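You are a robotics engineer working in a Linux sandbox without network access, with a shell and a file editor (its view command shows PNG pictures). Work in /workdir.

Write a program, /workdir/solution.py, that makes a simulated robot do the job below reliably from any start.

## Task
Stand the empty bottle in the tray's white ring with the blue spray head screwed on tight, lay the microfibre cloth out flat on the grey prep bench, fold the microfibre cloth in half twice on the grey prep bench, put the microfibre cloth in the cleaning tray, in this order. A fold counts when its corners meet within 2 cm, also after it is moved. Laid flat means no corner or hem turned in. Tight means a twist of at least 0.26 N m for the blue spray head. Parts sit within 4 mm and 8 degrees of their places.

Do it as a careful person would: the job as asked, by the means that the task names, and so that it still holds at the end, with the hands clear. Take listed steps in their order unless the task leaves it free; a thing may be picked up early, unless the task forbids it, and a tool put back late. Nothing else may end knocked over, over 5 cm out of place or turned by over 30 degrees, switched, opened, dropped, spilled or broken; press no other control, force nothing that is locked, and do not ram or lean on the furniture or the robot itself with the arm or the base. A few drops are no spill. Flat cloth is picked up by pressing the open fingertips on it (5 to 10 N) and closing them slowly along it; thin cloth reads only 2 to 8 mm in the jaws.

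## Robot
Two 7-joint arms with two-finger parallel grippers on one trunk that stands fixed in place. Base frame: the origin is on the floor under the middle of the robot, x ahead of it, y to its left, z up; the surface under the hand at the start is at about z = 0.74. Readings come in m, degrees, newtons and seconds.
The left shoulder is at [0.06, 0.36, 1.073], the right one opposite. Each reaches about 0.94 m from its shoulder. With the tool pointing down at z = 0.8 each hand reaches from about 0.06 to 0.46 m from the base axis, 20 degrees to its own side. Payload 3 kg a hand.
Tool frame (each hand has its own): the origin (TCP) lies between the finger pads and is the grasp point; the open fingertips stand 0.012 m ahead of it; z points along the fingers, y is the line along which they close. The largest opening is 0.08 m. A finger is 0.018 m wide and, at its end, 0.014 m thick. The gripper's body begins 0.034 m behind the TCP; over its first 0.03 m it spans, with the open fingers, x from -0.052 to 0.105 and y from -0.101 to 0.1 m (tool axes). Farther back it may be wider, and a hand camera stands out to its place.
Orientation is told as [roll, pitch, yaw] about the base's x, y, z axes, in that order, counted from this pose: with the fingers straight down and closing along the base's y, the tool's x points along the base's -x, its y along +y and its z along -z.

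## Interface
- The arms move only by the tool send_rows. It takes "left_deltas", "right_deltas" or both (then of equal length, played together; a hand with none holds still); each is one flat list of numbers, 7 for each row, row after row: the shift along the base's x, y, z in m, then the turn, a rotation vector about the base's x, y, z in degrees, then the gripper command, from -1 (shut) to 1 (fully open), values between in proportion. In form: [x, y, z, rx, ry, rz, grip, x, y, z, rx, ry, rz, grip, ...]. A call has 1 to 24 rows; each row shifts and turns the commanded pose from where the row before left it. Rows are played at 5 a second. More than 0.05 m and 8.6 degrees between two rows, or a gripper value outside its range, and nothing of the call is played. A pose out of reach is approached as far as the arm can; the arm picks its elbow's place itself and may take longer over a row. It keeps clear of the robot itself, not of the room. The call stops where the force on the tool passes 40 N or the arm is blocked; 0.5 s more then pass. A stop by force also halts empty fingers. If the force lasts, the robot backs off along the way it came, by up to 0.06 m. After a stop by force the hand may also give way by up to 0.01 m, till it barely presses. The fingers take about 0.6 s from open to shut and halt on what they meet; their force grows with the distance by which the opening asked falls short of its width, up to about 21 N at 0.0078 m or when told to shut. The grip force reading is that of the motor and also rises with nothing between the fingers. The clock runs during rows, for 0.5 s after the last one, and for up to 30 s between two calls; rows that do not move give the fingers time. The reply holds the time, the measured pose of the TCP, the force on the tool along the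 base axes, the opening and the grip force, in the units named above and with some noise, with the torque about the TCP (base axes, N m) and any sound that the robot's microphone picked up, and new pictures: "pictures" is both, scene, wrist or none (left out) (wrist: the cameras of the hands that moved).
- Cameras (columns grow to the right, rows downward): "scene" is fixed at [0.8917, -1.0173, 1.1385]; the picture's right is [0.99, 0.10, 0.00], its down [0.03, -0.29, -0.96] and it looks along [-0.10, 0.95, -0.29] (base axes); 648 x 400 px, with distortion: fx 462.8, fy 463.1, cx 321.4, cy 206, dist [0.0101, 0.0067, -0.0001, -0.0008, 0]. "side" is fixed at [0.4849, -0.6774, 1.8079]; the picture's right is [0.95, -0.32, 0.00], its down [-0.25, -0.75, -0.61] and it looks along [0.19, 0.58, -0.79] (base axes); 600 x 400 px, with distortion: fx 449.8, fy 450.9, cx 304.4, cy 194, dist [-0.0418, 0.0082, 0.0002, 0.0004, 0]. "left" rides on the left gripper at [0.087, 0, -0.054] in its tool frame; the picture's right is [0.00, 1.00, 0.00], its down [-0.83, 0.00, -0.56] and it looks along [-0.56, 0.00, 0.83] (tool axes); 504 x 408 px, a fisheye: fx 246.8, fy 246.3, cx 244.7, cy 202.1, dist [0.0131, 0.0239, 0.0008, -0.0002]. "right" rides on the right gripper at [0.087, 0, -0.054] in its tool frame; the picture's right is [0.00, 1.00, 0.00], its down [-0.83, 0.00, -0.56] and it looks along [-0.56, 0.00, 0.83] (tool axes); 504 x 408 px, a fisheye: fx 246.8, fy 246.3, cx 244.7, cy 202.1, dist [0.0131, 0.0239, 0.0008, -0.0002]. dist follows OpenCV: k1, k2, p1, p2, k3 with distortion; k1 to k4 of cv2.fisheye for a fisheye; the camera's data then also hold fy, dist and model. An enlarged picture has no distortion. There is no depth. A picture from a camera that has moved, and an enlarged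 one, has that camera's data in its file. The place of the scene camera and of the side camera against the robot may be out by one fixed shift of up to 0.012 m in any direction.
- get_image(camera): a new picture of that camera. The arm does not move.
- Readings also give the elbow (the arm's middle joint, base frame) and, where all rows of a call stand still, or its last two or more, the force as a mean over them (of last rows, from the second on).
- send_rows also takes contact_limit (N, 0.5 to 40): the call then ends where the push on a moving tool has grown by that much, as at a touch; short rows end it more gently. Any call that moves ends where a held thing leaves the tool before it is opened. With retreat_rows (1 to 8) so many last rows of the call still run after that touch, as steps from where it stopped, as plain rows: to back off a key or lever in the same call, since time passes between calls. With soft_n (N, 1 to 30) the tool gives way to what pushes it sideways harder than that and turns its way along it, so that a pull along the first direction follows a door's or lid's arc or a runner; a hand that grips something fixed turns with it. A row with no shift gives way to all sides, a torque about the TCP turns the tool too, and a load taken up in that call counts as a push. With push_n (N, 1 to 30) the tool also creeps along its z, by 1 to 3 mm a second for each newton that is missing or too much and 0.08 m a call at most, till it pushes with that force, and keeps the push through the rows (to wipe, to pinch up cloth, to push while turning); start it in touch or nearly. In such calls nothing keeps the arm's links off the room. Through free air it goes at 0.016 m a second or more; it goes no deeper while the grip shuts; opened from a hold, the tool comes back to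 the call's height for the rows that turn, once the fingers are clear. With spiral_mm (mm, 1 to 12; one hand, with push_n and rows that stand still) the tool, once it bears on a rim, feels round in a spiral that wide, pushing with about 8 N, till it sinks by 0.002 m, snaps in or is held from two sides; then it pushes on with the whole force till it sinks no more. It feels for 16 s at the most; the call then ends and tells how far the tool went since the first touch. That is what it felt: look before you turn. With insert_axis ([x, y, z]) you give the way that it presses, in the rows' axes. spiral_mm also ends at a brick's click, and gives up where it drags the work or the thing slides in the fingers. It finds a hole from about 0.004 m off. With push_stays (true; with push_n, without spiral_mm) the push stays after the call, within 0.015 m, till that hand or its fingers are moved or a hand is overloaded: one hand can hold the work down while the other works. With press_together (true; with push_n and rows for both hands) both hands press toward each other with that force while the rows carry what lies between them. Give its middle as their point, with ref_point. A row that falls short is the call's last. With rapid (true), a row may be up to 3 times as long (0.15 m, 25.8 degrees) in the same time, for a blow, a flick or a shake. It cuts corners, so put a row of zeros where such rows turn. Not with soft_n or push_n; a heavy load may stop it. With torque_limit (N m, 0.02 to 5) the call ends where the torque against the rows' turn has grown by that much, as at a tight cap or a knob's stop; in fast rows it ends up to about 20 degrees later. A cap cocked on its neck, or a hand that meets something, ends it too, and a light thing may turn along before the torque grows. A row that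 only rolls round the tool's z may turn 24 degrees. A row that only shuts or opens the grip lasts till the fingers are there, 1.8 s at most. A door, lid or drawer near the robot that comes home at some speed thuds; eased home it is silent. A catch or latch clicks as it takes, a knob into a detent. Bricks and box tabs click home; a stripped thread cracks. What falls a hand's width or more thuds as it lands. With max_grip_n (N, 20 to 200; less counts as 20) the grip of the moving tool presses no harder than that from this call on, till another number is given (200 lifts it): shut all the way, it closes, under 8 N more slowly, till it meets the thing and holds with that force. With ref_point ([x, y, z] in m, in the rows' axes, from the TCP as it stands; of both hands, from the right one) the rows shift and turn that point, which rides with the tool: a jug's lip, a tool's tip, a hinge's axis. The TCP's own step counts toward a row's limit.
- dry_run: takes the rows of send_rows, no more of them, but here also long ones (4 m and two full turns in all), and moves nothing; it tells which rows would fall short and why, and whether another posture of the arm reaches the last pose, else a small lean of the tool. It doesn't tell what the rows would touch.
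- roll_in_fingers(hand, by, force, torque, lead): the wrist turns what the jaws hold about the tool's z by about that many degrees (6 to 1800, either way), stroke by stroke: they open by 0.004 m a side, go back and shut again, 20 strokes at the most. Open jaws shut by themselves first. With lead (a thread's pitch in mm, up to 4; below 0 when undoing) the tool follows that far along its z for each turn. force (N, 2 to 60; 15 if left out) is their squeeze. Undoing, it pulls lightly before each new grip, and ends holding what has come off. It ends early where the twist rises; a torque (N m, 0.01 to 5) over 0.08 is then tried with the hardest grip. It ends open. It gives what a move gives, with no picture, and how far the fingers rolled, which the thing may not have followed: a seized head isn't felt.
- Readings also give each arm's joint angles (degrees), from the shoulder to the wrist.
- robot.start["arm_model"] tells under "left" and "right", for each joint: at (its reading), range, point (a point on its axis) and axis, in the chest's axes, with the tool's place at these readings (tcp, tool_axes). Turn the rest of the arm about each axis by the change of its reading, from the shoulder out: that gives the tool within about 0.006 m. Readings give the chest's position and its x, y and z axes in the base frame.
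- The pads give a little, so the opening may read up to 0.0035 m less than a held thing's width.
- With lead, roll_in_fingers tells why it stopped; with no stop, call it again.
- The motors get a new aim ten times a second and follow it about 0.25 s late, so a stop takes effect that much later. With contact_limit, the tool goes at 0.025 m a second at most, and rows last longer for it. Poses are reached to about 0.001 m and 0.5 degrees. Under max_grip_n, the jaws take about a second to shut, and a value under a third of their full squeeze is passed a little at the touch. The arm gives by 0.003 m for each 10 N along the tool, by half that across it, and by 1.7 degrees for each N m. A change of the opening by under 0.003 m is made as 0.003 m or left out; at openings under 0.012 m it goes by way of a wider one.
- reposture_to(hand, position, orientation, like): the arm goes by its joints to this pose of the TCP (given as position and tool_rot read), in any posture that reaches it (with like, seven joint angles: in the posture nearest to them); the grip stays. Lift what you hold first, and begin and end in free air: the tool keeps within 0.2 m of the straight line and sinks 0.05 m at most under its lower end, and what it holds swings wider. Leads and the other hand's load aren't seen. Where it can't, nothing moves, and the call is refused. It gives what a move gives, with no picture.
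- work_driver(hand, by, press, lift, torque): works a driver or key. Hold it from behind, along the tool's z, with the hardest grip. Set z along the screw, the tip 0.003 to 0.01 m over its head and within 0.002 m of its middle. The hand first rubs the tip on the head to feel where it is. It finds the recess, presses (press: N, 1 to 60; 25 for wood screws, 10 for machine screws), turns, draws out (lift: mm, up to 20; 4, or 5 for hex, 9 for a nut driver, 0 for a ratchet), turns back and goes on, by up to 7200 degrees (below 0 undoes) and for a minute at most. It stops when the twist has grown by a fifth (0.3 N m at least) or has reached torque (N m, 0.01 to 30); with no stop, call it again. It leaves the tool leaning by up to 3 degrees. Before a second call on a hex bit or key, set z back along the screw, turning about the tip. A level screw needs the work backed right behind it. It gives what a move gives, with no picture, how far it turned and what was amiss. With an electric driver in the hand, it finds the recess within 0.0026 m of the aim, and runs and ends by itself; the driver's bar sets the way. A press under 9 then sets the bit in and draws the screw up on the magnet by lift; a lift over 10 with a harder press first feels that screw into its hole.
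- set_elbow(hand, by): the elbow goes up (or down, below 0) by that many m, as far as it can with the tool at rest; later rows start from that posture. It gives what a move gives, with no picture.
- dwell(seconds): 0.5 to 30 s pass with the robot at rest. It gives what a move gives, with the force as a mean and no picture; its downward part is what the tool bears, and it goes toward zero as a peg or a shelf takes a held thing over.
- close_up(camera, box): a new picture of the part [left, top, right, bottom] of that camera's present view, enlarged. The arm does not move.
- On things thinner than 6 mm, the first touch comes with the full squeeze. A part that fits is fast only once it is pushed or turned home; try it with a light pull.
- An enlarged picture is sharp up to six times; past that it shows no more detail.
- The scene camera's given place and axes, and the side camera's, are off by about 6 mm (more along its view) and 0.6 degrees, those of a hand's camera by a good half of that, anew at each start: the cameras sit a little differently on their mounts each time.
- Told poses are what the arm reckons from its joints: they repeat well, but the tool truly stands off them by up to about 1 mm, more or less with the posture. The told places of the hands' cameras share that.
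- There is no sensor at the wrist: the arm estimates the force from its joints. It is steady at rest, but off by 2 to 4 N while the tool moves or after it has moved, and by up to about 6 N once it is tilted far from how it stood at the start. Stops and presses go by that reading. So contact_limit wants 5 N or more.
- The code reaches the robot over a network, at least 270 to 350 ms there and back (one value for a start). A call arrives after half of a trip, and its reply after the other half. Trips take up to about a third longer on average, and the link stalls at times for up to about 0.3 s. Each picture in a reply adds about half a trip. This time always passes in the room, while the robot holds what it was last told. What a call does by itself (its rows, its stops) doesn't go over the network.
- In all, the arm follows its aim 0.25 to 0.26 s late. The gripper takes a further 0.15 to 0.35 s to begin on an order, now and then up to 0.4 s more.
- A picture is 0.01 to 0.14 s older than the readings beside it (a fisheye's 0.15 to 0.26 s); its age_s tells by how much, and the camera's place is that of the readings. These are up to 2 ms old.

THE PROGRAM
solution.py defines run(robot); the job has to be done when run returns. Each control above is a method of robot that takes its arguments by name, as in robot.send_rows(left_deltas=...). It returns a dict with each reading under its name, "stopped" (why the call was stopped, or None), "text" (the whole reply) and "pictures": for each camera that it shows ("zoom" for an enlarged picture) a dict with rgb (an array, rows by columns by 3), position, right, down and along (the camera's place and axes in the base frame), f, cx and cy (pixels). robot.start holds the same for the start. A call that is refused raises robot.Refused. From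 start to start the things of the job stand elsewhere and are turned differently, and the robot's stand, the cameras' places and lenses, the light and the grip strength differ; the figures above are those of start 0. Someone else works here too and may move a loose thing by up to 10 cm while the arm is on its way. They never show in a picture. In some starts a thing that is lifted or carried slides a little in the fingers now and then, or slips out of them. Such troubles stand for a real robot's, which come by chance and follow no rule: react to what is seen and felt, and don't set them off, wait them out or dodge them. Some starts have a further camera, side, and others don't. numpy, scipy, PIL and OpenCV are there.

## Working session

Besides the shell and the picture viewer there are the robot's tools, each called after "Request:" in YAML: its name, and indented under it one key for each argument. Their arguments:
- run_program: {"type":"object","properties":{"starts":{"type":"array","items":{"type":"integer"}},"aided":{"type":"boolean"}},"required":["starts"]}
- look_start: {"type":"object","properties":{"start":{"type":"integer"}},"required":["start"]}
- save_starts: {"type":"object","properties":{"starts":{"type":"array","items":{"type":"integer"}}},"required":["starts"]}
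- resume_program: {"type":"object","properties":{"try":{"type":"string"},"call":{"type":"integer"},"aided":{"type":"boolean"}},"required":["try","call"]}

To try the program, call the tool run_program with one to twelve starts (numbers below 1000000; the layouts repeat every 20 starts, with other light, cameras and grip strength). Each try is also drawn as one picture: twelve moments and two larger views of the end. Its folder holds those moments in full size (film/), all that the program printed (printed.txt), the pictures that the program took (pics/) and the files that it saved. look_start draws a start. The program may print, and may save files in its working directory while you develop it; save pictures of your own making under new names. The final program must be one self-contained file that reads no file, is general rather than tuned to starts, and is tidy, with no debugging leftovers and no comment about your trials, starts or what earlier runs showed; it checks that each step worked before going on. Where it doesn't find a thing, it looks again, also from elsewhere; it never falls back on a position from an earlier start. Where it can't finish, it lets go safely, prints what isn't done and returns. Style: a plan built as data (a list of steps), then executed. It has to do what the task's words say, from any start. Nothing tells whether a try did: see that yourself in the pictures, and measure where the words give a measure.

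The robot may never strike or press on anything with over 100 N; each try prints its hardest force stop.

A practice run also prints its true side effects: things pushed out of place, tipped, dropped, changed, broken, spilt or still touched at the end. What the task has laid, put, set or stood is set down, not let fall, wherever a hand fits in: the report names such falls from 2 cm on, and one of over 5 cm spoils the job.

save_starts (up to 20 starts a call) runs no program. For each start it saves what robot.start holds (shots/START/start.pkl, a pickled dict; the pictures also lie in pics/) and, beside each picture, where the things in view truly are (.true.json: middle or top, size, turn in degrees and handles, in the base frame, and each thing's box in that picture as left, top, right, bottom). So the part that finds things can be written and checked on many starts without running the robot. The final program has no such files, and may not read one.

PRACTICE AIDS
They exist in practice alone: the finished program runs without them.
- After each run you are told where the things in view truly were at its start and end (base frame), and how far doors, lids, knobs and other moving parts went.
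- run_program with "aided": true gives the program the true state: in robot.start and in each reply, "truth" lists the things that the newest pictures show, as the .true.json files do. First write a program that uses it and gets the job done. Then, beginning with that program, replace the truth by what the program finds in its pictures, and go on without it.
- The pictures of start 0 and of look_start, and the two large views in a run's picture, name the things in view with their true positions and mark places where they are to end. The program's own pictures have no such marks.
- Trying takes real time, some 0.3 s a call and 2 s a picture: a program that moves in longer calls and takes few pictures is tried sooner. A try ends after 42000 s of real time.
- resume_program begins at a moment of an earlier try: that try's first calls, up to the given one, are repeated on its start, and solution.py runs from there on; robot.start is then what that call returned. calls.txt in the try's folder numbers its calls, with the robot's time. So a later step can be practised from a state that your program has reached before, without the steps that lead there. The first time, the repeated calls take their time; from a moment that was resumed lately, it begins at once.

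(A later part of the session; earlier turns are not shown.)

```bash
cd /workdir; cat src/e_cloth.py
```

```text
# ---------------------------------------------------------------- handling cloth

# How a piece of cloth is pinched: how far inside its edge, how wide the fingers start, the height of the tool,
# the push in newtons, the tilt that lets the outer finger down to the bench beside the edge, and a yaw to prefer.
Pinch = namedtuple('Pinch', 'inset opening height push tilt yaw', defaults=(None,))
# Where it is pinched: a tip of its outline, the offset from there along the edge, and the way out over that edge.
Hold = namedtuple('Hold', 'tip offset outward')
TIP_PINCH = Pinch(0.013, 0.044, 0.757, 6, 3)
DEEP_PINCH = Pinch(0.034, 0.05, 0.757, 7, 0)
HEM_PINCH = Pinch(0.008, 0.04, 0.757, 6, 3)
EDGE_PINCH = Pinch(0.012, 0.046, 0.757, 8, 10, -180)
SPINE_PINCH = Pinch(0.015, 0.06, 0.762, 8, 5)
HEAP_PINCH = Pinch(0.0, 0.06, 0.785, 6, 0)
LOOK_HEIGHT = 0.87
CORNER_INSET = 0.012
# How far from its corners the cloth is held for a fold, by how much the upper layer is laid short and aside, and how
# far it is turned. These offsets allow for the way the layers creep in the second fold and on the way to the tray.
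Fold = namedtuple('Fold', 'inset short aside turn rise')
FIRST_FOLD = Fold(0.03, 0.002, 0.0105, -2.7, 0.127)
SECOND_FOLD = Fold(0.07, -0.002, 0.0, -2.5, 0.102)
CORNERS_MEET, MOST_REFOLDS = 0.018, 6
STOW_HEIGHT, STOW_TILT = 0.805, 30
ABREAST = {'left': -90, 'right': 90}


def see_cloth(job, near, height=0.36):
    """Looks down on the cloth until the whole of it is in view."""
    for attempt in range(4):
        hand = 'left' if near[1] > -0.06 else 'right'
        yaw = -90 if hand == 'left' else 90
        travel_alone(job, **{hand: overlooking(hand, near, height, yaw if attempt % 2 == 0 else yaw / 4)})
        job.cloth = cloth_in(job.body.picture(hand), near, 0.32)
        if job.cloth and job.cloth.whole:
            return job.cloth
        near, height = (job.cloth or find_cloth(job)).middle, 0.42
    raise Trouble('the cloth cannot be seen as a whole')


def find_cloth(job):
    def largest(pictures):
        found = [cloth_in(picture, np.array([0.55, 0.1]), np.array([0.4, 0.62])) for picture in pictures if picture.fisheye]
        return [max(filter(None, found), key=lambda cloth: cloth.spread, default=None)]

    return search(job, 'the cloth', largest)[0]


def tray_side(job):
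    """The y at which the tray begins."""
    return job.tray.middle[1] - TRAY_HALF @ np.abs(job.tray.along[::-1])


def outside_tray(job, places):
    """How far these places lie outside the tray's rim."""
    along = job.tray.along
    return (np.abs((places - job.tray.middle) @ np.stack([along, leftward(along)], 1)) - TRAY_HALF).max(-1)


def has_room(job, hand, place, outward, pinch):
    """Whether both fingers come down on the bench or on the tray's floor, and within the hand's own part of the bench."""
    fingers = place[:2] + np.outer([-1, 1], outward) * (pinch.opening / 2 + 0.014)
    rim = outside_tray(job, fingers)
    return (place[0] > job.edge + 0.01 and (rim.min() > 0 or rim.max() < -0.025)
            and (hand == 'left' or place[1] < tray_side(job) - 0.075))


def pinch_pose(job, hand, hold, pinch):
    """The pose in which a hand can pinch there, its fingers closing across the edge; None if there is none.

    The wrist leans along the edge where the place is far off, or where the other hand holds the cloth close by.
    """
    outward = hold.outward
    place = at(hold.tip + hold.offset + outward * (TIPS_AHEAD * np.sin(np.radians(pinch.tilt)) - pinch.inset), pinch.height)
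    handy = yaw_closing_along(hand, place, outward) if pinch.yaw is None else nearest_turn(bearing(outward) + 90, pinch.yaw, 180)
    excess, way = beyond_reach(hand, place + WRIST_BEHIND_TOOL * (UP + at(outward, 0) * np.sin(np.radians(pinch.tilt))))
    neighbours = [job.body.place(other)[:2] - place[:2] for other in job.carried
                  if other != hand and distance(job.body.place(other)[:2], place[:2]) < 0.26]
    sideways = leftward(outward) * np.sign(leftward(outward) @ (neighbours + [way])[0] or 1)
    lean = max(np.degrees(excess / WRIST_BEHIND_TOOL / max(0.3, sideways @ way)), 14 * len(neighbours))
    if lean > 18 or excess < -0.04 or not has_room(job, hand, place, outward, pinch):
        return None
    place[2] += 0.03 * np.sin(np.radians(pinch.tilt)) + 0.008 * np.sin(np.radians(lean))
    for yaw in (handy, handy - 180, handy + 180):
        frame = turned(at(-leftward(sideways) * lean + leftward(outward) * pinch.tilt, 0)) @ pointing_down(yaw)
        if abs(yaw - middle_yaw(hand, place)) < 150 and job.body.clearance(place, frame) > 0.015:
            return To(place, frame)
    return None


def pinch_poses(job, holds, pinch):
    poses = {hand: pinch_pose(job, hand, hold, pinch) for hand, hold in holds.items()}
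    if not all(poses.values()):
        raise Trouble('the cloth lies where a hand cannot take it')
    return poses


def can_pinch(job, holds, pinch):
    return all(pinch_pose(job, hand, hold, pinch) for hand, hold in holds.items())


def hover(job, holds, pinch):
    travel_alone(job, **{hand: To(at(pose.place, LOOK_HEIGHT), pose.frame, OPEN)
                         for hand, pose in pinch_poses(job, holds, pinch).items()})


def close_on_cloth(job, holds, pinch):
    """Presses the open fingertips on the cloth and shuts them slowly."""
    body = job.body
    body.move(step=0.03, **{hand: [To(pose.place + 0.07 * UP, pose.frame, pinch.opening), To(pose.place + 0.012 * UP), wait(1),
                                   To(pose.place, rows=3), wait(1)] for hand, pose in pinch_poses(job, holds, pinch).items()})
    settling, sink = wait(10 if pinch is HEAP_PINCH else 2), 0.002 * UP * (pinch.tilt > 3)
    job.carried.update(dict.fromkeys(holds, 'cloth'))
    if body.move(push_n=pinch.push, may_stop=True,
                 **{hand: [settling, To(body.aim(hand)[0] - sink, opening=SHUT, rows=5, ramp=True), wait(2)] for hand in holds}):
        body.move(**{hand: To(opening=SHUT, rows=4) for hand in holds})


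def cloth_round(picture, near, within):
    if not (part := cloth_in(picture, near, within)):
        raise Trouble('the cloth is not where it was')
    return part


def tip_in(picture, near, within=0.045):
    """The tip of the outline that is most like a corner at this place."""
    tips = [tip for tip in cloth_round(picture, near, within + 0.05).tips if distance(tip.place, near) < within]
    if not tips:
        raise Trouble('the cloth is not where it was')
    return min(tips, key=lambda tip: distance(tip.place, near) + max(tip.angle, 100) / 2000).place


def corner_in(picture, hold):
    """The corner of a hold as this picture shows it: by its tip where the hold is close to that, else by its edges."""
    length = np.linalg.norm(hold.offset)
    if length < 0.04:
        return tip_in(picture, hold.tip)
    return cloth_round(picture, hold.tip + hold.offset / 2, length / 2 + 0.05).corner_of(hold)


def pinch_cloth(job, holds, pinch):
    """Pinches the cloth with one hand or both, after a look from close by. A hand that misses takes more cloth next time.

    Returns the holds as they were found to be.
    """
    body, holds, missing = job.body, dict(holds), list(holds)
    wider = pinch._replace(inset=pinch.inset + 0.005, opening=pinch.opening + 0.006, tilt=max(pinch.tilt, 5))
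    for pinch in (pinch, wider, DEEP_PINCH._replace(height=pinch.height, yaw=pinch.yaw)):
        hover(job, {hand: holds[hand] for hand in missing}, pinch)
        for hand in missing:
            holds[hand] = holds[hand]._replace(tip=corner_in(body.picture(hand), holds[hand]))
        close_on_cloth(job, {hand: holds[hand] for hand in missing}, pinch)
        missing = [hand for hand in missing if body.width(hand) < 0.001]
        if not missing:
            return holds
        body.move(**{hand: To(body.place(hand) + 0.02 * UP) for hand in missing})
    raise Trouble('the cloth does not come between the fingers')


def check_cloth_held(job):
    for hand in job.carried:
        if job.body.width(hand) < 0.001:
            raise Trouble(f'the {hand} hand has no hold of the cloth')


def release_cloth(job, hands, opening=0.03):
    """Opens the fingers a little, draws them straight back and rises."""
    backs = {hand: job.body.aim(hand)[0] - 0.03 * job.body.aim(hand)[1][:, 2] for hand in hands}
    job.body.move(**{hand: [To(opening=opening, rows=4), To(back), To(back + 0.08 * UP)] for hand, back in backs.items()})
    for hand in hands:
        job.carried.pop(hand, None)


def abreast(x, y, z, span, yaws=ABREAST, splay=0, **details):
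    """Waypoints for both hands side by side, a span apart, with the wrists splayed by an angle."""
    return [tilted(leaning(hand, at([x, y] + OWN_SIDE[hand] * span / 2, z), yaws[hand], **details), OWN_SIDE[hand], splay)
            for hand in HANDS]


def move_both(job, pairs, step):
    job.body.move(left=[pair[0] for pair in pairs], right=[pair[1] for pair in pairs], step=step)
    check_cloth_held(job)


def laying_place(job):
    """The middle of the near hem of the cloth laid out between the stand and the tray."""
    y = min(job.stand[1] + 0.275, tray_side(job) - 0.172)
    return np.array([max(job.edge + 0.025, 0.37), y])


# ---------------------------------------------------------------- laying the cloth flat

def is_flat(cloth):
    return (cloth.depth > CLOTH_LENGTH - 0.011 and cloth.breadth > CLOTH_WIDTH - 0.008 and cloth.spread > 0.95
            and np.linalg.norm(cloth.corners - cloth.box, axis=1).max() < 0.012)


def corner_holds(cloth, far, inset):
    """How both hands take the near or the far hem of the spread cloth, this far from its corners."""
    corners = cloth.corners[2:] if far else cloth.corners[:2]
    across = unit(corners[0] - corners[1])
    outward = leftward(across) * (-1 if far else 1)
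    return {hand: Hold(corner, -side * across * inset, outward) for hand, corner, side in zip(HANDS, corners, (1, -1))}


def can_take_abreast(job, holds):
    """Whether both hands can pinch there with their cameras to the outside."""
    return can_pinch(job, holds, TIP_PINCH) and all(abs(yaw_of(hand, *pose[:2]) - ABREAST[hand]) < 50
                                                    for hand, pose in pinch_poses(job, holds, TIP_PINCH).items())


def best_hem(job, cloth):
    """The holds on the short hem whose corners lie most open, if the cloth is spread well enough to have one."""
    if cloth.spread < 0.6 or cloth.depth < cloth.breadth or abs(bearing(cloth.away)) > 40:
        return None
    choices = []
    for far in (False, True):
        holds = corner_holds(cloth, far, CORNER_INSET)
        tips = [cloth.tip_near(hold.tip, 0.01) for hold in holds.values()]
        span = distance(holds['left'].tip, holds['right'].tip)
        if all(tips) and 0.2 < span < 0.275 and can_take_abreast(job, holds):
            flaw = sum(max(abs(tip.angle - 92) - 12, 0) for tip in tips) + 1000 * max(CLOTH_WIDTH - 0.008 - span, 0)
            choices.append((flaw + 5 * far, far, holds))
    return min(choices)[2] if choices else None


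def lay_down(job, span):
    """Lets the cloth hang from two corners of a short hem and draws it out over the bench."""
    x, y = laying_place(job)
    far = x + CLOTH_LENGTH - 0.023
    slack = min(distance(job.body.place('left'), job.body.place('right')), span)
    move_both(job, [abreast(x - 0.05, y, 1.11, slack), [wait(1)] * 2], step=0.05)
    if job.body.move(contact_limit=8, may_stop=True, **dict(zip(HANDS, abreast(x - 0.05, y, 1.11, span)))):
        span = slack
    move_both(job, [abreast(x - 0.05, y, 1.085, span), abreast(x - 0.01, y, 1.045, span, step=0.03),
                    abreast(far - 0.07, y, 0.81, span), abreast(far, y, 0.768, span, step=0.03)], step=0.04)
    release_cloth(job, HANDS, 0.025)
    return see_cloth(job, np.array([x + CLOTH_LENGTH / 2, y]))


def lay_by_hem(job, holds):
    body = job.body
    pinch_cloth(job, holds, TIP_PINCH)
    span = min(distance(body.place('left'), body.place('right')) - 0.004, CLOTH_WIDTH - 0.036)
    x, y = laying_place(job)
    middle = (body.place('left') + body.place('right')) / 2
    inward = np.sign(x + CLOTH_LENGTH / 2 - middle[0])
    move_both(job, [[To(body.place(hand) + [0.02 * inward, 0, 0.05], rows=2) for hand in HANDS],
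                    abreast(middle[0] + 0.08 * inward, (middle[1] + y) / 2, 1.0, span)], step=0.05)
    return lay_down(job, span)


def tip_hold(job, hand, tips):
    """How a hand takes the first of these tips that it can get at: along its middle line, or as near to that as there is room."""
    for tip in tips:
        for turn in (0, 20, -20, 40, -40):
            outward = heading(bearing(tip.outward) + turn)
            holds = {hand: Hold(tip.place, (outward - tip.outward) * TIP_PINCH.inset, outward)}
            if can_pinch(job, holds, TIP_PINCH):
                return holds
    return None


def take_tip(job, hand, tips):
    holds = tip_hold(job, hand, tips)
    if not holds:
        raise Trouble('no corner of the cloth can be taken')
    pinch_cloth(job, holds, TIP_PINCH)


def fetch_cloth(job, cloth):
    """The left hand takes the cloth by its middle and brings it to where the right one can get at it."""
    body = job.body
    inner = sorted(((place + cloth.middle) / 2 for place in cloth.outline[::40]), key=lambda place: distance(place, cloth.middle))
    choices = ({'left': Hold(place, np.zeros(2), heading(angle))} for place in [cloth.middle] + inner for angle in (90, 0, 45, -45))
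    if not (holds := next((holds for holds in choices if can_pinch(job, holds, HEAP_PINCH)), None)):
        raise Trouble('the cloth lies where no hand can take it')
    hover(job, holds, HEAP_PINCH)
    close_on_cloth(job, holds, HEAP_PINCH)
    here, (x, y), yaw = body.place('left'), laying_place(job), body.yaw('left')
    path = [at(here, 0.9), (here[0], (3 * here[1] + y) / 4, 1.05), (x + 0.06, y, 1.05), (x + 0.06, y - 0.12, 0.79)]
    body.move(left=[leaning('left', np.array(place), yaw) for place in path], step=0.04)
    release_cloth(job, ['left'], 0.04)
    return see_cloth(job, np.array([x + 0.06, y - 0.03]))


def trail_from_right_hand(job):
    """Hangs the cloth from the right hand and trails it out, which shows the corner farthest from the one held."""
    body = job.body
    x, y = min(max(job.edge + 0.13, 0.38), job.stand[0] - 0.11), job.stand[1] - 0.26
    here = body.place('right')
    yaw = nearest_turn(0, body.yaw('right'), 180)
    path = [(here[0], here[1], 0.81), (x, (2 * here[1] + y + 0.58) / 3, 1.03), (x, y + 0.58, 1.19)]
    travel_alone(job)
    body.move(right=[leaning('right', np.array(place), yaw) for place in path] + [wait(3)], step=0.05)
    path = [(x, y + 0.57, 1.165), (x, y + 0.47, 1.115), (x, y + 0.14, 0.82), (x, y, 0.775)]
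    body.move(right=[leaning('right', np.array(place), yaw) for place in path], step=0.04)
    check_cloth_held(job)
    spot = np.array([x + 0.03, y + 0.3])
    travel_alone(job, left=overlooking('left', spot, 0.36, -20))
    job.cloth = cloth_in(body.picture('left'), spot, 0.3)
    if not job.cloth:
        raise Trouble('the cloth is not to be seen')
    held = body.place('right')[:2]
    return sorted((tip for tip in job.cloth.tips if distance(tip.place, held) > 0.15), key=lambda tip: -distance(tip.place, held))


def find_diagonal(job, tips):
    """Takes one tip after another in the right hand until the opposite corner shows, and takes that in the left."""
    for attempt in range(9):
        if tips:
            take_tip(job, 'right', tips)
        fresh, tips = bool(tips), trail_from_right_hand(job)
        reach = distance(tips[0].place, job.body.place('right')[:2]) if tips else 0
        if reach > (0.36 if fresh else 0.325) and tip_hold(job, 'left', tips[:1]):
            return take_tip(job, 'left', tips[:1])
        if tip_hold(job, 'right', tips) and (reach < 0.28 or not fresh):
            release_cloth(job, ['right'])
            tips = tips[attempt % 3 // 2:] + tips
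        else:
            tips = []
    raise Trouble('the cloth does not hang open')


def lay_doubled(job):
    """Draws the diagonal between the hands taut and lays the cloth down doubled on it, its free corners pointing away."""
    body = job.body
    yaws = {hand: nearest_turn(0, body.yaw(hand), 180) for hand in HANDS}
    start = (body.place('left') + body.place('right')) / 2
    span = min(distance(body.place('left'), body.place('right')), 0.36)
    x = min(max(job.edge + 0.04, 0.35), job.stand[0] - 0.225)
    middle = np.array([x + 0.045, min(job.stand[1] + 0.19, tray_side(job) - 0.24)])
    line = unit([max(0.09, 0.43 - x), 0.37])

    def over_ends(ahead, z):
        return [leaning(hand, at(middle + line * side * span / 2 + [ahead, 0], z), yaws[hand]) for hand, side in zip(HANDS, (1, -1))]

    move_both(job, [[To(at(body.place(hand), 0.82)) for hand in HANDS], abreast(start[0], (start[1] + middle[1]) / 2, 1.0, span, yaws),
                    over_ends(0.21, 1.0), [wait(1)] * 2], step=0.05)
    span = 0.4
    body.move(contact_limit=7, may_stop=True, **dict(zip(HANDS, over_ends(0.21, 1.0))))
    span = distance(body.place('left'), body.place('right')) - 0.012
    move_both(job, [over_ends(0.2, 0.96), over_ends(0.07, 0.825), over_ends(0, 0.77)], step=0.035)
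    return {hand: body.place(hand)[:2] for hand in HANDS}


def take_short_hem(job, ends):
    """Of the doubled cloth, one hand keeps an end and the other takes the free corner that lies a short hem from it."""
    body = job.body
    release_cloth(job, ['right'])
    spot = (ends['left'] + ends['right']) / 2 + [0.1, -0.04]
    travel_alone(job, right=overlooking('right', spot, 0.38, 30))
    job.cloth = cloth_round(body.picture('right'), spot, 0.3)
    for keeper, taker in (HANDS, HANDS[::-1]):
        peaks = [tip for tip in job.cloth.tips if tip.wide_angle < 125 and (tip.place - ends[keeper]) @ leftward(unit(ends['right'] - ends['left'])) > 0.08
                 and 0.16 < distance(tip.place, ends[keeper]) < min(0.255, distance(tip.place, ends[taker]))]
        if tip_hold(job, taker, peaks):
            break
    else:
        raise Trouble('no corner of the doubled cloth lies free')
    if keeper not in job.carried:
        release_cloth(job, [taker])
        outward = unit(ends[keeper] - job.cloth.outline.mean(0))
        take_tip(job, keeper, [Tip(ends[keeper] + 0.02 * outward, outward, 90, 90)])
    aside = leaning(keeper, at(body.place(keeper), 0.795), bearing(peaks[0].place - ends[keeper]))
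    body.move(**{keeper: [To(aside.place), tilted(aside, OWN_SIDE[keeper], 22)]})
    take_tip(job, taker, peaks)


def open_out(job, cloth):
    """From a heap to a short hem in both hands, by way of a diagonal, and from there flat on the bench."""
    body = job.body
    tips = sorted(cloth.tips, key=lambda tip: distance(tip.place, laying_place(job)) + tip.angle / 1500)
    if not tip_hold(job, 'right', tips):
        return fetch_cloth(job, cloth)
    find_diagonal(job, tips)
    take_short_hem(job, lay_doubled(job))
    x, y = laying_place(job)
    span = np.clip(distance(body.place('left'), body.place('right')), 0.19, 0.21)
    move_both(job, [[To(at(body.place(hand), 0.83), body.aim(hand)[1]) for hand in HANDS],
                    abreast(x + 0.05, y, 1.0, span, splay=18)], step=0.05)
    return lay_down(job, CLOTH_WIDTH - 0.026)


def lay_flat(job):
    """Lays the cloth by a hem where it shows one; where it shows none, or that keeps failing, opens it out afresh."""
    cloth = see_cloth(job, (job.cloth or find_cloth(job)).middle)
    for _ in range(8):
        near_hem = cloth.corners[:2].mean(0)
        if is_flat(cloth) and distance(near_hem, laying_place(job)) < 0.06 and abs(bearing(cloth.away)) < 12:
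            job.lays_by_hem = 0
            return
        holds = best_hem(job, cloth) if job.lays_by_hem < 3 else None
        job.lays_by_hem = job.lays_by_hem + 1 if holds else 0
        cloth = lay_by_hem(job, holds) if holds else open_out(job, cloth)
    raise Trouble('the cloth does not come to lie flat')


# ---------------------------------------------------------------- folding and stowing

def arc(hand, start, end, yaw, rise, stations):
    """Waypoints along the way from start to end, given as (share of the way, share of the rise, extra height)."""
    return [leaning(hand, at(start + (end - start) * way, 0.757 + share * rise + extra), yaw)
            for way, share, extra in stations]


def check_fold(job, breadth, *corners):
    """Measures the folded cloth, and from straight above the gaps at its far left (2) or far right (3) corners."""
    body, cloth = job.body, job.cloth
    if not (-0.01 < cloth.depth - CLOTH_LENGTH / 2 < 0.033 and -0.01 < cloth.breadth - breadth < 0.03):
        raise Trouble('the cloth has not the size of a neat fold')
    gaps = []
    for index in corners:
        outward = cloth.across if index == 2 else -cloth.across
        near = cloth.box[index] - 0.01 * (cloth.away + outward)
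        body.travel(left=overlooking('left', near, 0.31, -90))
        wide = body.picture('left')
        close = body.picture('left', wide.box_round(wide.pixels(circle(0.045, FOLDED_TOP) + at(near, 0))))
        gaps.append(corner_gap(close, near, cloth.away, outward))
    if max(gaps) > CORNERS_MEET + 0.0003 * job.refolds:
        flaw = f'corners of the cloth lie {1000 * max(gaps):.0f} mm apart'
        if job.refolds < MOST_REFOLDS:
            job.refolds += 1
            raise Trouble(flaw)
        job.flaws.append(flaw)


def far_hem(job, cloth):
    """The middle of the far hem as both hands see it. It is taken along the edges, as the corners may stand up."""
    hems, sides = [], []
    for hand, corner, outward in zip(HANDS, cloth.corners[2:], (cloth.across, -cloth.across)):
        hem, side = corner - 0.015 * cloth.away - 0.085 * outward, corner - 0.085 * cloth.away
        part = cloth_round(job.body.picture(hand), (hem + side) / 2, 0.1)
        hems.append(hem @ cloth.away + part.reach(hem, cloth.away))
        sides.append((side + outward * part.reach(side, outward)) @ cloth.across)
    return cloth.away * np.mean(hems) + cloth.across * np.mean(sides)


def fold_once(job):
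    """Both hands carry the near hem over to the far one, which is sighted again from the top of the arc."""
    body, cloth, fold = job.body, job.cloth, FIRST_FOLD
    away, across = cloth.away, cloth.across
    pinch_cloth(job, corner_holds(cloth, False, fold.inset), HEM_PINCH)
    starts = {hand: body.tips(hand)[:2] for hand in HANDS}
    yaws = {hand: body.yaw(hand) for hand in HANDS}
    body.move(step=0.035, **{hand: arc(hand, starts[hand], starts[hand] + away * (CLOTH_LENGTH - 0.05), yaws[hand], fold.rise,
                                       ((0.08, 0, 0.035), (0.3, 0.8, 0), (0.5, 1, 0))) + [wait(1)] for hand in HANDS})
    check_cloth_held(job)
    middle, line = far_hem(job, cloth), heading(bearing(across) + fold.turn)
    half_span = (starts['left'] - starts['right']) @ across / 2 + 0.001
    paths = {}
    for hand, side in zip(HANDS, (1, -1)):
        overhang = CLOTH_LENGTH - (middle - starts[hand]) @ away
        end = middle - away * (overhang + fold.short) - across * fold.aside + line * side * half_span
        paths[hand] = arc(hand, starts[hand], end, nearest_turn(bearing(line), yaws[hand], 180), fold.rise,
                          ((0.7, 0.8, 0), (0.92, 0, 0.035), (1, 0, 0.01))) + [wait(1)]
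    body.move(step=0.035, **paths)
    check_cloth_held(job)
    release_cloth(job, HANDS, 0.025)
    see_cloth(job, middle - away * CLOTH_LENGTH / 4, 0.3)
    check_fold(job, CLOTH_WIDTH, 3, 2)


def end_holds(cloth):
    """Where the doubled cloth's left end is to be pinched, and the place across from that on its right end."""
    offset = -cloth.away * SECOND_FOLD.inset
    holds = [Hold(cloth.corners[2], offset, cloth.across), Hold(cloth.corners[3], offset, -cloth.across)]
    return [hold._replace(tip=cloth.corner_of(hold)) for hold in holds]


def lift_left_end(job, hold, pinch):
    """Pinches the left end of the doubled cloth and lifts it half way over. If a layer stays behind, lays it back."""
    body, across = job.body, hold.outward
    corner = pinch_cloth(job, {'left': hold}, pinch)['left'].tip
    start = body.tips('left')[:2]
    path = arc('left', start, start - across * (CLOTH_WIDTH - 0.05), body.yaw('left'), SECOND_FOLD.rise,
               ((0, 0, 0.008), (0.08, 0, 0.032), (0.3, 0.85, 0), (0.5, 1, 0)))
    body.move(left=path[1:] + [wait(1)], step=0.03)
    picture = body.picture('left')
    spot = corner + 0.012 * (leftward(across) - across)
    if body.width('left') > 0.001 and yellow(Chart(picture, spot - 0.005, spot + 0.005, BENCH, 0.001).rgb).mean() < 0.3:
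        return start, corner, picture
    body.move(left=path[-2::-1], step=0.03, may_stop=True)
    release_cloth(job, ['left'], 0.04)
    return None


def fold_again(job):
    """The left hand carries the left end over to the right one, which is sighted again from the top of the arc."""
    body, cloth = job.body, job.cloth
    for deeper in (0, 0.004, 0.008):
        left_end, right_end = end_holds(cloth)
        if lifted := lift_left_end(job, left_end, EDGE_PINCH._replace(inset=EDGE_PINCH.inset + deeper)):
            break
        cloth = see_cloth(job, cloth.middle, 0.3)
    else:
        raise Trouble('the lower layer does not come between the fingers')
    start, left_corner, picture = lifted
    across, away, fold = cloth.across, cloth.away, SECOND_FOLD
    corner = corner_in(picture, right_end._replace(tip=right_end.tip + 0.01 * across))
    overhang = (left_corner - right_end.tip - start + corner) @ across - deeper
    end = corner - away * (fold.inset - fold.aside) + across * (overhang + fold.short)
    body.move(left=arc('left', start, end, body.yaw('left') + fold.turn, fold.rise, ((0.7, 0.85, 0), (0.92, 0, 0.042), (1, 0, 0.018)))
              + [wait(1)], step=0.03)
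    check_cloth_held(job)
    release_cloth(job, ['left'], 0.04)
    see_cloth(job, corner - away * CLOTH_LENGTH / 4 + across * CLOTH_WIDTH / 4, 0.28)
    check_fold(job, CLOTH_WIDTH / 2, 3)


def slide_beside_tray(job):
    """Presses on the folded cloth with the open fingers and slides it along the bench until it is level with its place."""
    body, cloth = job.body, job.cloth
    along = job.tray.along
    yaw = nearest_turn(bearing(cloth.across), -90, 180)
    start = cloth.middle - 0.015 * cloth.across
    end = start + along * ((job.tray.middle - start) @ along - 0.022)
    travel_alone(job, left=leaning('left', at(start, 0.82), yaw, opening=OPEN))
    body.move(left=[To(at(start, 0.775)), To(at(start, 0.764), rows=2), wait(2),
                    To(at(end, 0.764), pointing_down(nearest_turn(bearing(along) + 90, yaw, 180))), wait(2), To(at(end, 0.83))], step=0.02)
    see_cloth(job, end, 0.28)


def draw_into_tray(job):
    """The left hand draws the folded cloth by its spine over the bench and the rim, and lays it beside the bottle."""
    body, cloth = job.body, job.cloth
    along, across = job.tray.along, leftward(job.tray.along)
    pinch_cloth(job, {'left': Hold(cloth.box[0], cloth.away * cloth.depth / 2, cloth.across)}, SPINE_PINCH)
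    start = body.place('left')[:2]
    end = job.tray.middle - along * 0.022 + across * 0.066
    yaw = nearest_turn(bearing(along), body.yaw('left'), 180)
    path = [(start + 0.005 * cloth.across, body.place('left')[2] + 0.008, 0), (end - across * 0.243, 0.775, 0),
            (end - across * 0.198, STOW_HEIGHT, 1), (end - across * 0.045, STOW_HEIGHT, 1), (end - across * 0.015, 0.79, 0.3), (end, 0.772, 0)]
    body.move(left=[tilted(leaning('left', at(place, z), yaw), -across, STOW_TILT * share) for place, z, share in path] + [wait(1)], step=0.03)
    check_cloth_held(job)
    release_cloth(job, ['left'], 0.04)


def stow_cloth(job):
    see_tray(job)
    slide_beside_tray(job)
    draw_into_tray(job)
    job.cloth = cloth_round(see_tray(job), job.tray.middle, 0.3)
    if outside_tray(job, job.cloth.outline).max() > 0.005:
        raise Trouble('the cloth hangs over the rim of the tray')
    check_fold(job, CLOTH_WIDTH / 2, 3)
```

```bash
cd /workdir; cat src/d_bottle.py src/f_plan.py
```

```text
# ---------------------------------------------------------------- looking round

# Pairs of places from which the left and the right hand look over the bench, with their pitch and yaw.
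OUTLOOKS = [(([0.42, 0.36, 1.15], 13, 0), ([0.48, -0.10, 1.15], 6, 0)),
            (([0.55, 0.22, 1.15], 6, -20), ([0.42, -0.28, 1.15], 13, 15)),
            (([0.52, 0.50, 1.13], 6, 0), ([0.56, 0.02, 1.12], 0, 20)),
            (([0.58, 0.34, 1.12], 10, -80), ([0.58, -0.24, 1.12], 0, 10))]


class Job:
    """The robot and what it has found out so far."""

    def __init__(self, robot):
        self.body = Body(robot)
        self.edge = self.tray = self.ring = None
        self.head = self.bottle = self.stand = None
        self.cloth = None
        self.lays_by_hem = self.refolds = 0
        self.flaws = []
        self.carried = {}


def parked(job, hand):
    """Where a hand waits out of the other's way."""
    if hand == 'right':
        return To(np.array([0.43, -0.36, 1.08]), pointing_down(30), OPEN)
    return To(np.array([0.43, job.tray.middle[1] + 0.1 if job.tray else 0.48, 1.08]), pointing_down(-30), OPEN)


def travel_alone(job, **goals):
    """As `Body.travel`, while a hand that has no goal and carries nothing makes room."""
    for hand in HANDS:
        job.body.raise_elbow(hand)
    job.body.travel(**{hand: goals.get(hand) or parked(job, hand) for hand in HANDS if hand in goals or hand not in job.carried})


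def search(job, what, find):
    """Looks over the bench from one pair of places after another until `find` makes something of the pictures."""
    pictures = []
    for outlook in OUTLOOKS:
        job.body.travel(**{hand: To(np.array(place), tool_frame(0, pitch, yaw), OPEN)
                           for hand, (place, pitch, yaw) in zip(HANDS, outlook)})
        pictures = [job.body.picture(camera) for camera in job.body.cameras] + [p for p in pictures if p.fisheye]
        found = find(pictures)
        if all(item is not None for item in found):
            return found
    raise Trouble(f'{what} cannot be found')


def bench_edge_among(pictures):
    found = [edge for picture in pictures if picture.fisheye and (edge := bench_edge_in(picture))]
    return np.median(found) if found else None


def tray_among(pictures):
    return max(filter(None, (tray_in(picture) for picture in pictures if picture.fisheye)), key=lambda tray: tray.score, default=None)


def see_tray(job):
    """Looks down on the tray, and on the bottle if that stands in it. Returns the picture."""
    for _ in range(3):
        near = job.tray.middle
        travel_alone(job, left=overlooking('left', near - [0.02, 0.03], 0.4, -80))
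        picture = job.body.picture('left')
        job.tray = tray_in(picture) or search(job, 'the tray', lambda pictures: [tray_among(pictures)])[0]
        if distance(job.tray.middle, near) < 0.04:
            break
    else:
        raise Trouble('the tray does not stay in its place')
    if bottle := job.body.posts.get('bottle'):
        heads = [place[:2] for place, _ in heads_in(picture, bottle.top - 0.013) if distance(place[:2], job.tray.middle) < 0.17]
        if not heads:
            raise Trouble('the bottle does not stand in the tray')
        job.body.posts['bottle'] = bottle._replace(place=heads[0])
    return picture


def sight(job, hand, what, find, colour, near):
    """Finds a coloured thing near its last place with a hand's camera, and takes its outline from a close-up."""
    wide = job.body.picture(hand)
    found = [(distance(place[:2], near[:2]), place, outline) for place, outline in find(wide)]
    gap, place, outline = min(found, key=lambda item: item[0], default=(1.0, None, None))
    close = job.body.picture(hand, wide.box_round(outline)) if gap < 0.14 else None
    outlines = blobs(colour(close.rgb), 2000, 11) if close else []
    if not outlines:
        raise Trouble(f'{what} is not where it was')
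    return place, Sighting(close, outlines[0])


def sight_head(job, hand, near):
    return sight(job, hand, 'the spray head', lambda picture: heads_in(picture, near[2]), joined_blue, near)


def see_head(job, hand, guess, height_doubt):
    """The pose of the head from one close-up, its lean being that of the guess."""
    place, sighting = sight_head(job, hand, guess)
    pose, left_over = fit_head([sighting], [*place[:2], *guess[2:5]], height_doubt, 0)
    if left_over > 0.003:
        raise Trouble('the spray head does not stand upright')
    return pose


def see_bottle(job, near, foot=BENCH, height_doubt=0.0005, colour=pale_yellow):
    """The place of the upright bottle's foot, from its label as the left hand sees it."""
    middle = foot + (LABEL_LOW + LABEL_HIGH) / 2
    place, sighting = sight(job, 'left', 'the bottle', lambda picture: labels_in(picture, middle, colour), colour, near)
    pose, left_over = fit_pose([sighting], label_misfit, [*place[:2], foot, 0, 0, 0], [0.02, 0.02, height_doubt, 0, 0, 0])
    if left_over > 0.003:
        raise Trouble('the bottle does not stand upright')
    return pose[:3]


def sight_ring(job, near, within):
    wide = job.body.picture('left')
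    middle = ring_in(wide, near, within)
    if middle is None:
        raise Trouble('the ring is not where it was')
    close = job.body.picture('left', wide.box_round(wide.pixels(circle(0.031, RING_TOP) + at(middle, 0))))
    return middle, Sighting(close, ring_rim(close, middle))


def fit_ring(sightings, middle, mount=None):
    pose, left_over = fit_pose(sightings, ring_misfit, [*middle, RING_TOP, 0, 0, 0], [0.02, 0.02, 0.0005, 0, 0, 0], mount)
    if left_over > 0.001:
        raise Trouble('the pictures of the ring disagree')
    return pose[:2]


def find_tray(job):
    """Views of the ring from three sides give both its place and the true seat of the left camera."""
    body = job.body
    job.edge, job.tray = search(job, 'the tray', lambda pictures: (bench_edge_among(pictures), tray_among(pictures)))
    body.shelf = job.edge + SHELF_FROM_EDGE
    middle = ring_in(see_tray(job), job.tray.middle, 0.2)
    if middle is None:
        raise Trouble('the ring is not to be seen')
    sightings = []
    for turn, z in ((-110, 1.02), (0, 0.87), (110, 0.95)):
        body.travel(left=To(at(middle, z), pointing_down(middle_yaw('left', middle) + turn)))
        middle, sighting = sight_ring(job, middle, 0.14)
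        sightings.append(sighting)
    job.ring = fit_ring(sightings, middle, body.mounts['left'])


def find_parts(job):
    """Views of the head from three sides give both its pose and the true seat of the right camera."""
    body = job.body
    head, bottle = search(job, 'the bottle or its head', lambda pictures: (
        agreed_place(pictures, lambda picture: heads_in(picture, HEAD_IN_STAND)), agreed_place(pictures, labels_in)))
    job.bottle = bottle[:2]
    on_bottle = distance(head[:2], job.bottle) < 0.04
    head, sightings = at(head, HEAD_ON_NECK if on_bottle else HEAD_IN_STAND), []
    for turn, z in ((-100, 1.04), (100, 0.98), (0, 1.0)):
        travel_alone(job, right=leaning('right', at(head, z), middle_yaw('right', head) + turn))
        place, sighting = sight_head(job, 'right', head)
        head = at(place, head[2])
        sightings.append(sighting)
    if job.head is None:
        job.head, left_over = fit_head(sightings, [*head, 0, 0], 0.001, 0, body.mounts['right'])
    else:
        job.head, left_over = fit_head(sightings, [*head, 0, 0], 0.008, 3)
    if left_over > 0.001:
        raise Trouble('the pictures of the spray head disagree')
    if not on_bottle:
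        note_stand(job)


def note_stand(job):
    job.stand = (job.head[:3] - 0.1 * pose_frame(job.head)[:, 2])[:2]
    job.body.posts['stand'] = Post(job.stand, STAND_RADIUS, STAND_TOP)


# ---------------------------------------------------------------- the bottle

SIDE_GRIP = frame_from(np.array([0.0, -1.0, -0.05]), UP)
SIDE_GRIP_HEIGHT = BENCH + 0.075
BOTTLE_WIDTHS, HEAD_WIDTHS = (0.040, 0.050), (0.016, 0.023)
TUBE_CLEAR = HEAD_ON_NECK + TUBE_LENGTH - 0.02
TIGHT, TIGHT_ENOUGH = 0.5, 0.36


def grip(job, hand, what, widths):
    job.body.move(**{hand: [To(opening=SHUT)]})
    job.carried[hand] = what
    check_grip(job, hand, widths)


def check_grip(job, hand, widths):
    if not widths[0] < job.body.width(hand) < widths[1]:
        raise Trouble(f'the {hand} hand has no proper hold of the {job.carried[hand]}')


def hold_bottle(job):
    """The left hand takes the bottle from the side and keeps it on the bench, within the right hand's reach."""
    body = job.body
    body.travel(left=To(at(job.bottle + [0, 0.2], CRUISE), pointing_down(-30), OPEN))
    body.move(left=[To(at(job.bottle + [0, 0.2], 0.93), SIDE_GRIP), wait(1)])
    job.bottle = see_bottle(job, job.bottle)[:2]
    gap = 0.11
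    for _ in range(6):
        place = at(job.bottle + [0, gap], SIDE_GRIP_HEIGHT)
        back = max(place[1], body.aim('left')[0][1])
        body.move(left=[To([place[0], back, body.aim('left')[0][2]]), To(place), wait(1)], step=0.03)
        before, job.bottle = job.bottle, see_bottle(job, job.bottle)[:2]
        stayed = distance(before, job.bottle) < 0.008
        if stayed and gap < 0.1:
            break
        gap = 0.06 if stayed else 0.11
    else:
        raise Trouble('the bottle does not stay in its place')
    body.move(left=[To(at(job.bottle + [0, 0.002], SIDE_GRIP_HEIGHT)), wait(1)], step=0.015)
    grip(job, 'left', 'bottle', BOTTLE_WIDTHS)
    offset = job.bottle - SHOULDER['right']
    shift = np.array([min(np.sqrt(max(0.73 ** 2 - offset[1] ** 2, 0.4 ** 2)) - offset[0], body.shelf - 0.07 - job.bottle[0]), 0, 0])
    if shift[0] < -0.015:
        here = body.aim('left')[0]
        body.move(left=[To(here + 0.008 * UP, rows=2), To(here + shift + 0.008 * UP), To(here + shift, rows=3), wait(1)],
                  step=0.02)
        check_grip(job, 'left', BOTTLE_WIDTHS)
        job.bottle = job.bottle + shift[:2]


def take_head(job, hand):
    """Grips the standing head from above by its flat sides, after a last look from close by."""
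    body = job.body

    def grasp(rise, yaw):
        lean = turned([*job.head[3:5], 0])
        return To(job.head[:3] + rise * lean[:, 2], lean @ pointing_down(nearest_turn(job.head[5], yaw, 180)))

    for _ in range(4):
        body.travel(**{hand: grasp(0.05, middle_yaw(hand, job.head))._replace(opening=OPEN)})
        before, job.head = job.head, see_head(job, hand, job.head, 0.003)
        if distance(before[:2], job.head[:2]) < 0.004 and abs(nearest_turn(before[5] - job.head[5], 0)) < 8:
            break
    else:
        raise Trouble('the spray head does not stay in its place')
    body.move(step=0.014, **{hand: [grasp(0.04, body.yaw(hand))._replace(opening=0.05), grasp(0, body.yaw(hand)), wait(1)]})
    grip(job, hand, 'spray head', HEAD_WIDTHS)


def head_in_hand(job, own_axes):
    """The pose of the held head as the right hand's camera shows it, counted from the tool in these axes."""
    body = job.body
    check_grip(job, 'right', HEAD_WIDTHS)
    place, frame = body.place('right'), body.frame('right') @ own_axes
    wide = body.picture('right').counted_from(place, frame)
    close = body.picture('right', wide.box_round(wide.pixels(HEAD_HULL))).counted_from(place, frame)
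    outlines = blobs(joined_blue(close.rgb), 2000, 11)
    if not outlines:
        raise Trouble('the spray head is not in the hand')
    sighting = Sighting(close, np.concatenate([outlines[0], head_front(close)]))
    return fit_pose([sighting], head_misfit, np.zeros(6), [0.004, 0.001, 0.004, 0, 5, 1])[0]


def lower_to_touch(job, hand, place, force):
    """Goes slowly to a place; tells whether something was met on the way."""
    stop = job.body.move(**{hand: To(place)}, step=0.005, contact_limit=force, may_stop=True)
    if stop and 'force' not in stop:
        raise Trouble(stop)
    return bool(stop)


def set_head_on_neck(job):
    """Draws the head out of its stand and feeds its dip tube into the neck, allowing for a slide in the fingers."""
    body = job.body
    if distance(job.head[:2], job.bottle) < 0.04:
        take_head(job, 'right')
        return
    take_head(job, 'right')
    note_stand(job)
    own_axes, frame = np.round(body.frame('right').T @ pose_frame(job.head)), pointing_down(body.yaw('right'))
    as_gripped = head_in_hand(job, own_axes)
    body.move(right=[To(at(job.stand, job.head[2] + 0.02), frame, step=0.01), To(at(job.stand, TUBE_CLEAR)),
                     To(at(job.bottle, TUBE_CLEAR)), wait(1)], step=0.03)
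    slide = head_in_hand(job, own_axes) - as_gripped
    if np.linalg.norm(slide[:3]) < 0.0025 and abs(slide[4]) < 3.5:
        slide = np.zeros(6)
    for lean in slide[4] + np.array([0, 2.5, -2.5, 5, -5]):
        righting = turned(frame @ own_axes @ [0, -lean, 0])
        offset = -righting @ frame @ own_axes @ (slide[:3] * [1, 0, 1])
        body.move(right=[To(at(body.place('right'), TUBE_CLEAR + offset[2])),
                         To(at(job.bottle, TUBE_CLEAR) + offset, righting @ frame), wait(1)], step=0.03)
        lower_to_touch(job, 'right', at(job.bottle, HEAD_ON_NECK - 0.012) + offset, 7)
        check_grip(job, 'right', HEAD_WIDTHS)
        if body.place('right')[2] - offset[2] < HEAD_ON_NECK + 0.025:
            break
    else:
        raise Trouble('the dip tube does not go into the neck')
    job.head[:5] = *job.bottle, body.place('right')[2] - offset[2], 0, 0
    if lean or offset.any() or job.head[2] > HEAD_ON_NECK + 0.011:
        body.move(right=[To(opening=0.05, rows=5), To(body.place('right') + 0.05 * UP)], step=0.015)
        take_head(job, 'right')


def twist(job):
    """The torque between the head and the bottle, as both arms feel it."""
    return (job.body.readings['right_torque'][2] - job.body.readings['left_torque'][2]) / 2


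def turn_head(job, by, **options):
    frame = job.body.aim('right')[1]
    return job.body.move(right=[To(frame=turned([0, 0, by * part]) @ frame) for part in (0.5, 1)], turn=15, **options)


def cinch(job, idle_twist):
    """Turns on in small steps until the twist is well over what is asked, or a grip gives. Returns the greatest."""
    width, greatest = job.body.width('right'), 0.0
    for _ in range(8):
        job.body.move(right=[To(frame=turned([0, 0, -4]) @ job.body.aim('right')[1])])
        greatest = max(greatest, twist(job) - idle_twist)
        if greatest > TIGHT or job.body.width('right') > width + 0.0008:
            break
    return greatest


def grip_half_a_turn_back(job):
    body = job.body
    place = at(job.bottle, np.clip(body.place('right')[2], HEAD_SCREWED, HEAD_ON_NECK))
    body.move(right=[To(opening=0.045, rows=4), To(place + 0.04 * UP, rows=2), wait(2),
                     To(frame=pointing_down(body.yaw('right') + 180)), wait(3), To(place, rows=4), wait(2)], turn=20)
    grip(job, 'right', 'spray head', HEAD_WIDTHS)


def screw_head_tight(job):
    body = job.body
    last_yaw, idle_twists = middle_yaw('right', job.bottle) - 90, []
    for _ in range(9):
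        check_grip(job, 'left', BOTTLE_WIDTHS)
        check_grip(job, 'right', HEAD_WIDTHS)
        if body.yaw('right') < last_yaw + 20:
            grip_half_a_turn_back(job)
        stop = turn_head(job, last_yaw - body.yaw('right'), push_n=4, torque_limit=0.3, may_stop=True)
        if not stop:
            idle_twists.append(twist(job))
        elif 'torque' not in stop:
            raise Trouble(stop)
        elif body.place('right')[2] > HEAD_SCREWED + 0.0045:
            turn_head(job, 40, push_n=4, may_stop=True)
        elif cinch(job, np.mean(idle_twists or [0.0])) > TIGHT_ENOUGH:
            break
    else:
        raise Trouble('the spray head does not come tight')
    yaw = body.yaw('right')
    job.head = np.array([*job.bottle, HEAD_SCREWED, 0, 0, yaw])
    body.move(right=[To(frame=pointing_down(yaw + 3)), To(opening=OPEN, rows=5), To(job.head[:3] + 0.07 * UP)], step=0.03)
    del job.carried['right']
    release_bottle(job)


def release_bottle(job):
    """Once the right hand has made room, the left one opens, backs away and turns to point down again."""
    body = job.body
    body.travel(right=parked(job, 'right'))
    place = body.place('left')
    job.carried.pop('left', None)
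    body.move(left=[To(opening=OPEN, rows=6), To(place + [0, 0.04, 0], step=0.015), To(place + [0, 0.11, 0]),
                    To(at(place + [0, 0.15, 0], CRUISE)), To(frame=pointing_down(-45))])


def stand_in_ring(job):
    """The left hand carries the bottle by its head, sights the ring once more and feels the foot into it."""
    body = job.body
    near, job.head = job.head, None
    if near is None:
        near, = search(job, 'the bottle', lambda pictures: [agreed_place(pictures, lambda one: heads_in(one, HEAD_SCREWED))])
    body.travel(left=To(at(near, CRUISE), pointing_down(-30), OPEN))
    job.head = see_head(job, 'left', [*near[:2], HEAD_SCREWED, 0, 0], 0.003)
    take_head(job, 'left')
    start, job.head = body.place('left'), None
    tall, rise = HEAD_SCREWED - BENCH, TRAY_RIM + 0.012 - BENCH
    body.move(left=[To(start + rise * UP, step=0.01), To(at(job.ring + [0, -0.08], start[2] + rise), pointing_down(0)),
                    wait(2)], step=0.03)
    check_grip(job, 'left', HEAD_WIDTHS)
    middle, sighting = sight_ring(job, job.ring, 0.14)
    job.ring = fit_ring([sighting], middle)
    foot = see_bottle(job, body.place('left'), body.place('left')[2] - tall, 0.005, yellow)
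    righting = np.degrees(np.cross(unit(body.place('left') - foot - LABEL_LOW * UP), UP))
    frame = turned(righting * (np.linalg.norm(righting) > 1.5)) @ body.aim('left')[1]
    tall = body.place('left')[2] - foot[2]
    level, seated = TRAY_RIM + 0.012 + tall, BENCH + 0.004 + tall
    for nudge in [(0, 0)] + [size * way for size in (0.004, 0.008) for way in DIRECTIONS[::9]]:
        body.move(left=[To(at(body.place('left'), level)), To(at(job.ring + nudge, level), frame), wait(1)], step=0.02)
        lower_to_touch(job, 'left', at(job.ring + nudge, seated - 0.012), 6)
        check_grip(job, 'left', HEAD_WIDTHS)
        if body.place('left')[2] < seated + 0.01:
            break
    else:
        raise Trouble('the bottle does not go into the ring')
    body.move(left=[To(opening=0.05, rows=5), To(at(body.place('left'), CRUISE), opening=OPEN), wait(1)], step=0.015)
    del job.carried['left']
    job.head = see_head(job, 'left', [*job.ring, HEAD_SCREWED + 0.004, 0, 0], 0.003)
    if distance(job.head[:2], job.ring) > 0.008 or job.head[2] > HEAD_SCREWED + 0.012:
        raise Trouble('the bottle does not stand in the ring')
    body.posts['bottle'] = Post(job.ring, 0.04, job.head[2] + 0.013)
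    see_tray(job)


# ---------------------------------------------------------------- the plan

def withdraw(job):
    travel_alone(job)


def set_down(job, hand):
    """Lowers what a hand holds from above until it rests: the head into its stand, anything else where it is."""
    body, place = job.body, job.body.place(hand)
    if job.carried[hand] == 'spray head' and hand == 'right' and place[2] > HEAD_ON_NECK + 0.025:
        body.move(right=[To(at(place, TUBE_CLEAR)), To(at(job.stand, TUBE_CLEAR)), wait(1)], step=0.03)
    lower_to_touch(job, hand, at(body.place(hand), HEAD_IN_STAND - 0.005), 7)


def lower_cloth(job):
    """Lets hanging cloth down over the middle of the bench."""
    body = job.body
    middle = np.mean([body.place(hand) for hand in job.carried], axis=0)
    if middle[2] > 0.88:
        x, y = laying_place(job)
        ways = np.array([[x + 0.16, y - 0.04, middle[2]], [x + 0.1, y - 0.04, 0.78]]) - middle
    else:
        ways = [min(0.78 - middle[2], 0) * UP]
    body.move(**{hand: [leaning(hand, body.place(hand) + way, body.yaw(hand)) for way in ways] for hand in job.carried})


def let_go(job):
    """Sets down what the hands hold, opens them and takes them up out of the way."""
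    body = job.body
    with suppress(Trouble, body.robot.Refused):
        held = [hand for hand in job.carried if body.width(hand) > 0.001 and body.frame(hand)[2, 2] < -0.5]
        if held and job.carried[held[0]] == 'cloth':
            lower_cloth(job)
        elif held:
            set_down(job, held[0])
    job.carried.clear()
    upright = [hand for hand in HANDS if body.frame(hand)[2, 2] < -0.5]
    apart = at(unit((body.place('left') - body.place('right'))[:2]), 0) * 0.06 * (room_between(*map(body.aim, HANDS)) < 0.08)
    for hand in upright:
        with suppress(Trouble, body.robot.Refused):
            body.move(**{hand: To(opening=max(0.05, body.width(hand)), rows=5)})
    for hand, way in zip(upright, (apart, -apart) if len(upright) == 2 else [0]):
        with suppress(Trouble, body.robot.Refused):
            body.move(step=0.03, **{hand: [To(body.place(hand) + 0.05 * UP), To(body.place(hand) + 0.05 * UP + way)]})
    for hand in upright:
        with suppress(Trouble, body.robot.Refused):
            body.move(step=0.03, **{hand: To(at(body.place(hand), max(CRUISE, body.place(hand)[2])))})
    if 'left' not in upright:
        with suppress(Trouble, body.robot.Refused):
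            release_bottle(job)


# After trouble in a step the hands let go, and the work goes on from the step named in `again_from`.
Step = namedtuple('Step', 'what do again_from tries')
PLAN = [
    Step('find the tray and its ring', find_tray, find_tray, 4),
    Step('find the bottle and the spray head', find_parts, find_parts, 4),
    Step('hold the bottle', hold_bottle, find_parts, 4),
    Step('set the spray head on the bottle', set_head_on_neck, find_parts, 4),
    Step('screw the spray head tight', screw_head_tight, find_parts, 3),
    Step('stand the bottle in the ring', stand_in_ring, stand_in_ring, 4),
    Step('lay the cloth out flat', lay_flat, lay_flat, 12),
    Step('fold the cloth in half', fold_once, lay_flat, MOST_REFOLDS + 3),
    Step('fold the cloth in half again', fold_again, lay_flat, MOST_REFOLDS + 3),
    Step('put the cloth in the tray', stow_cloth, lay_flat, MOST_REFOLDS + 3),
    Step('take the hands clear', withdraw, withdraw, 2),
]


def run(robot):
    job = Job(robot)
    failures = [0] * len(PLAN)
    index = 0
    while index < len(PLAN):
        step = PLAN[index]
        try:
            step.do(job)
            index += 1
        except (Trouble, robot.Refused) as trouble:
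            print(f'Could not {step.what}: {trouble}')
            failures[index] += 1
            let_go(job)
            if failures[index] == step.tries:
                print('Not done: ' + '; '.join(step.what for step in PLAN[index:]))
                return
            index = [other.do for other in PLAN].index(step.again_from)
    print('Not done well: ' + '; '.join(job.flaws) if job.flaws else 'Done.')
```

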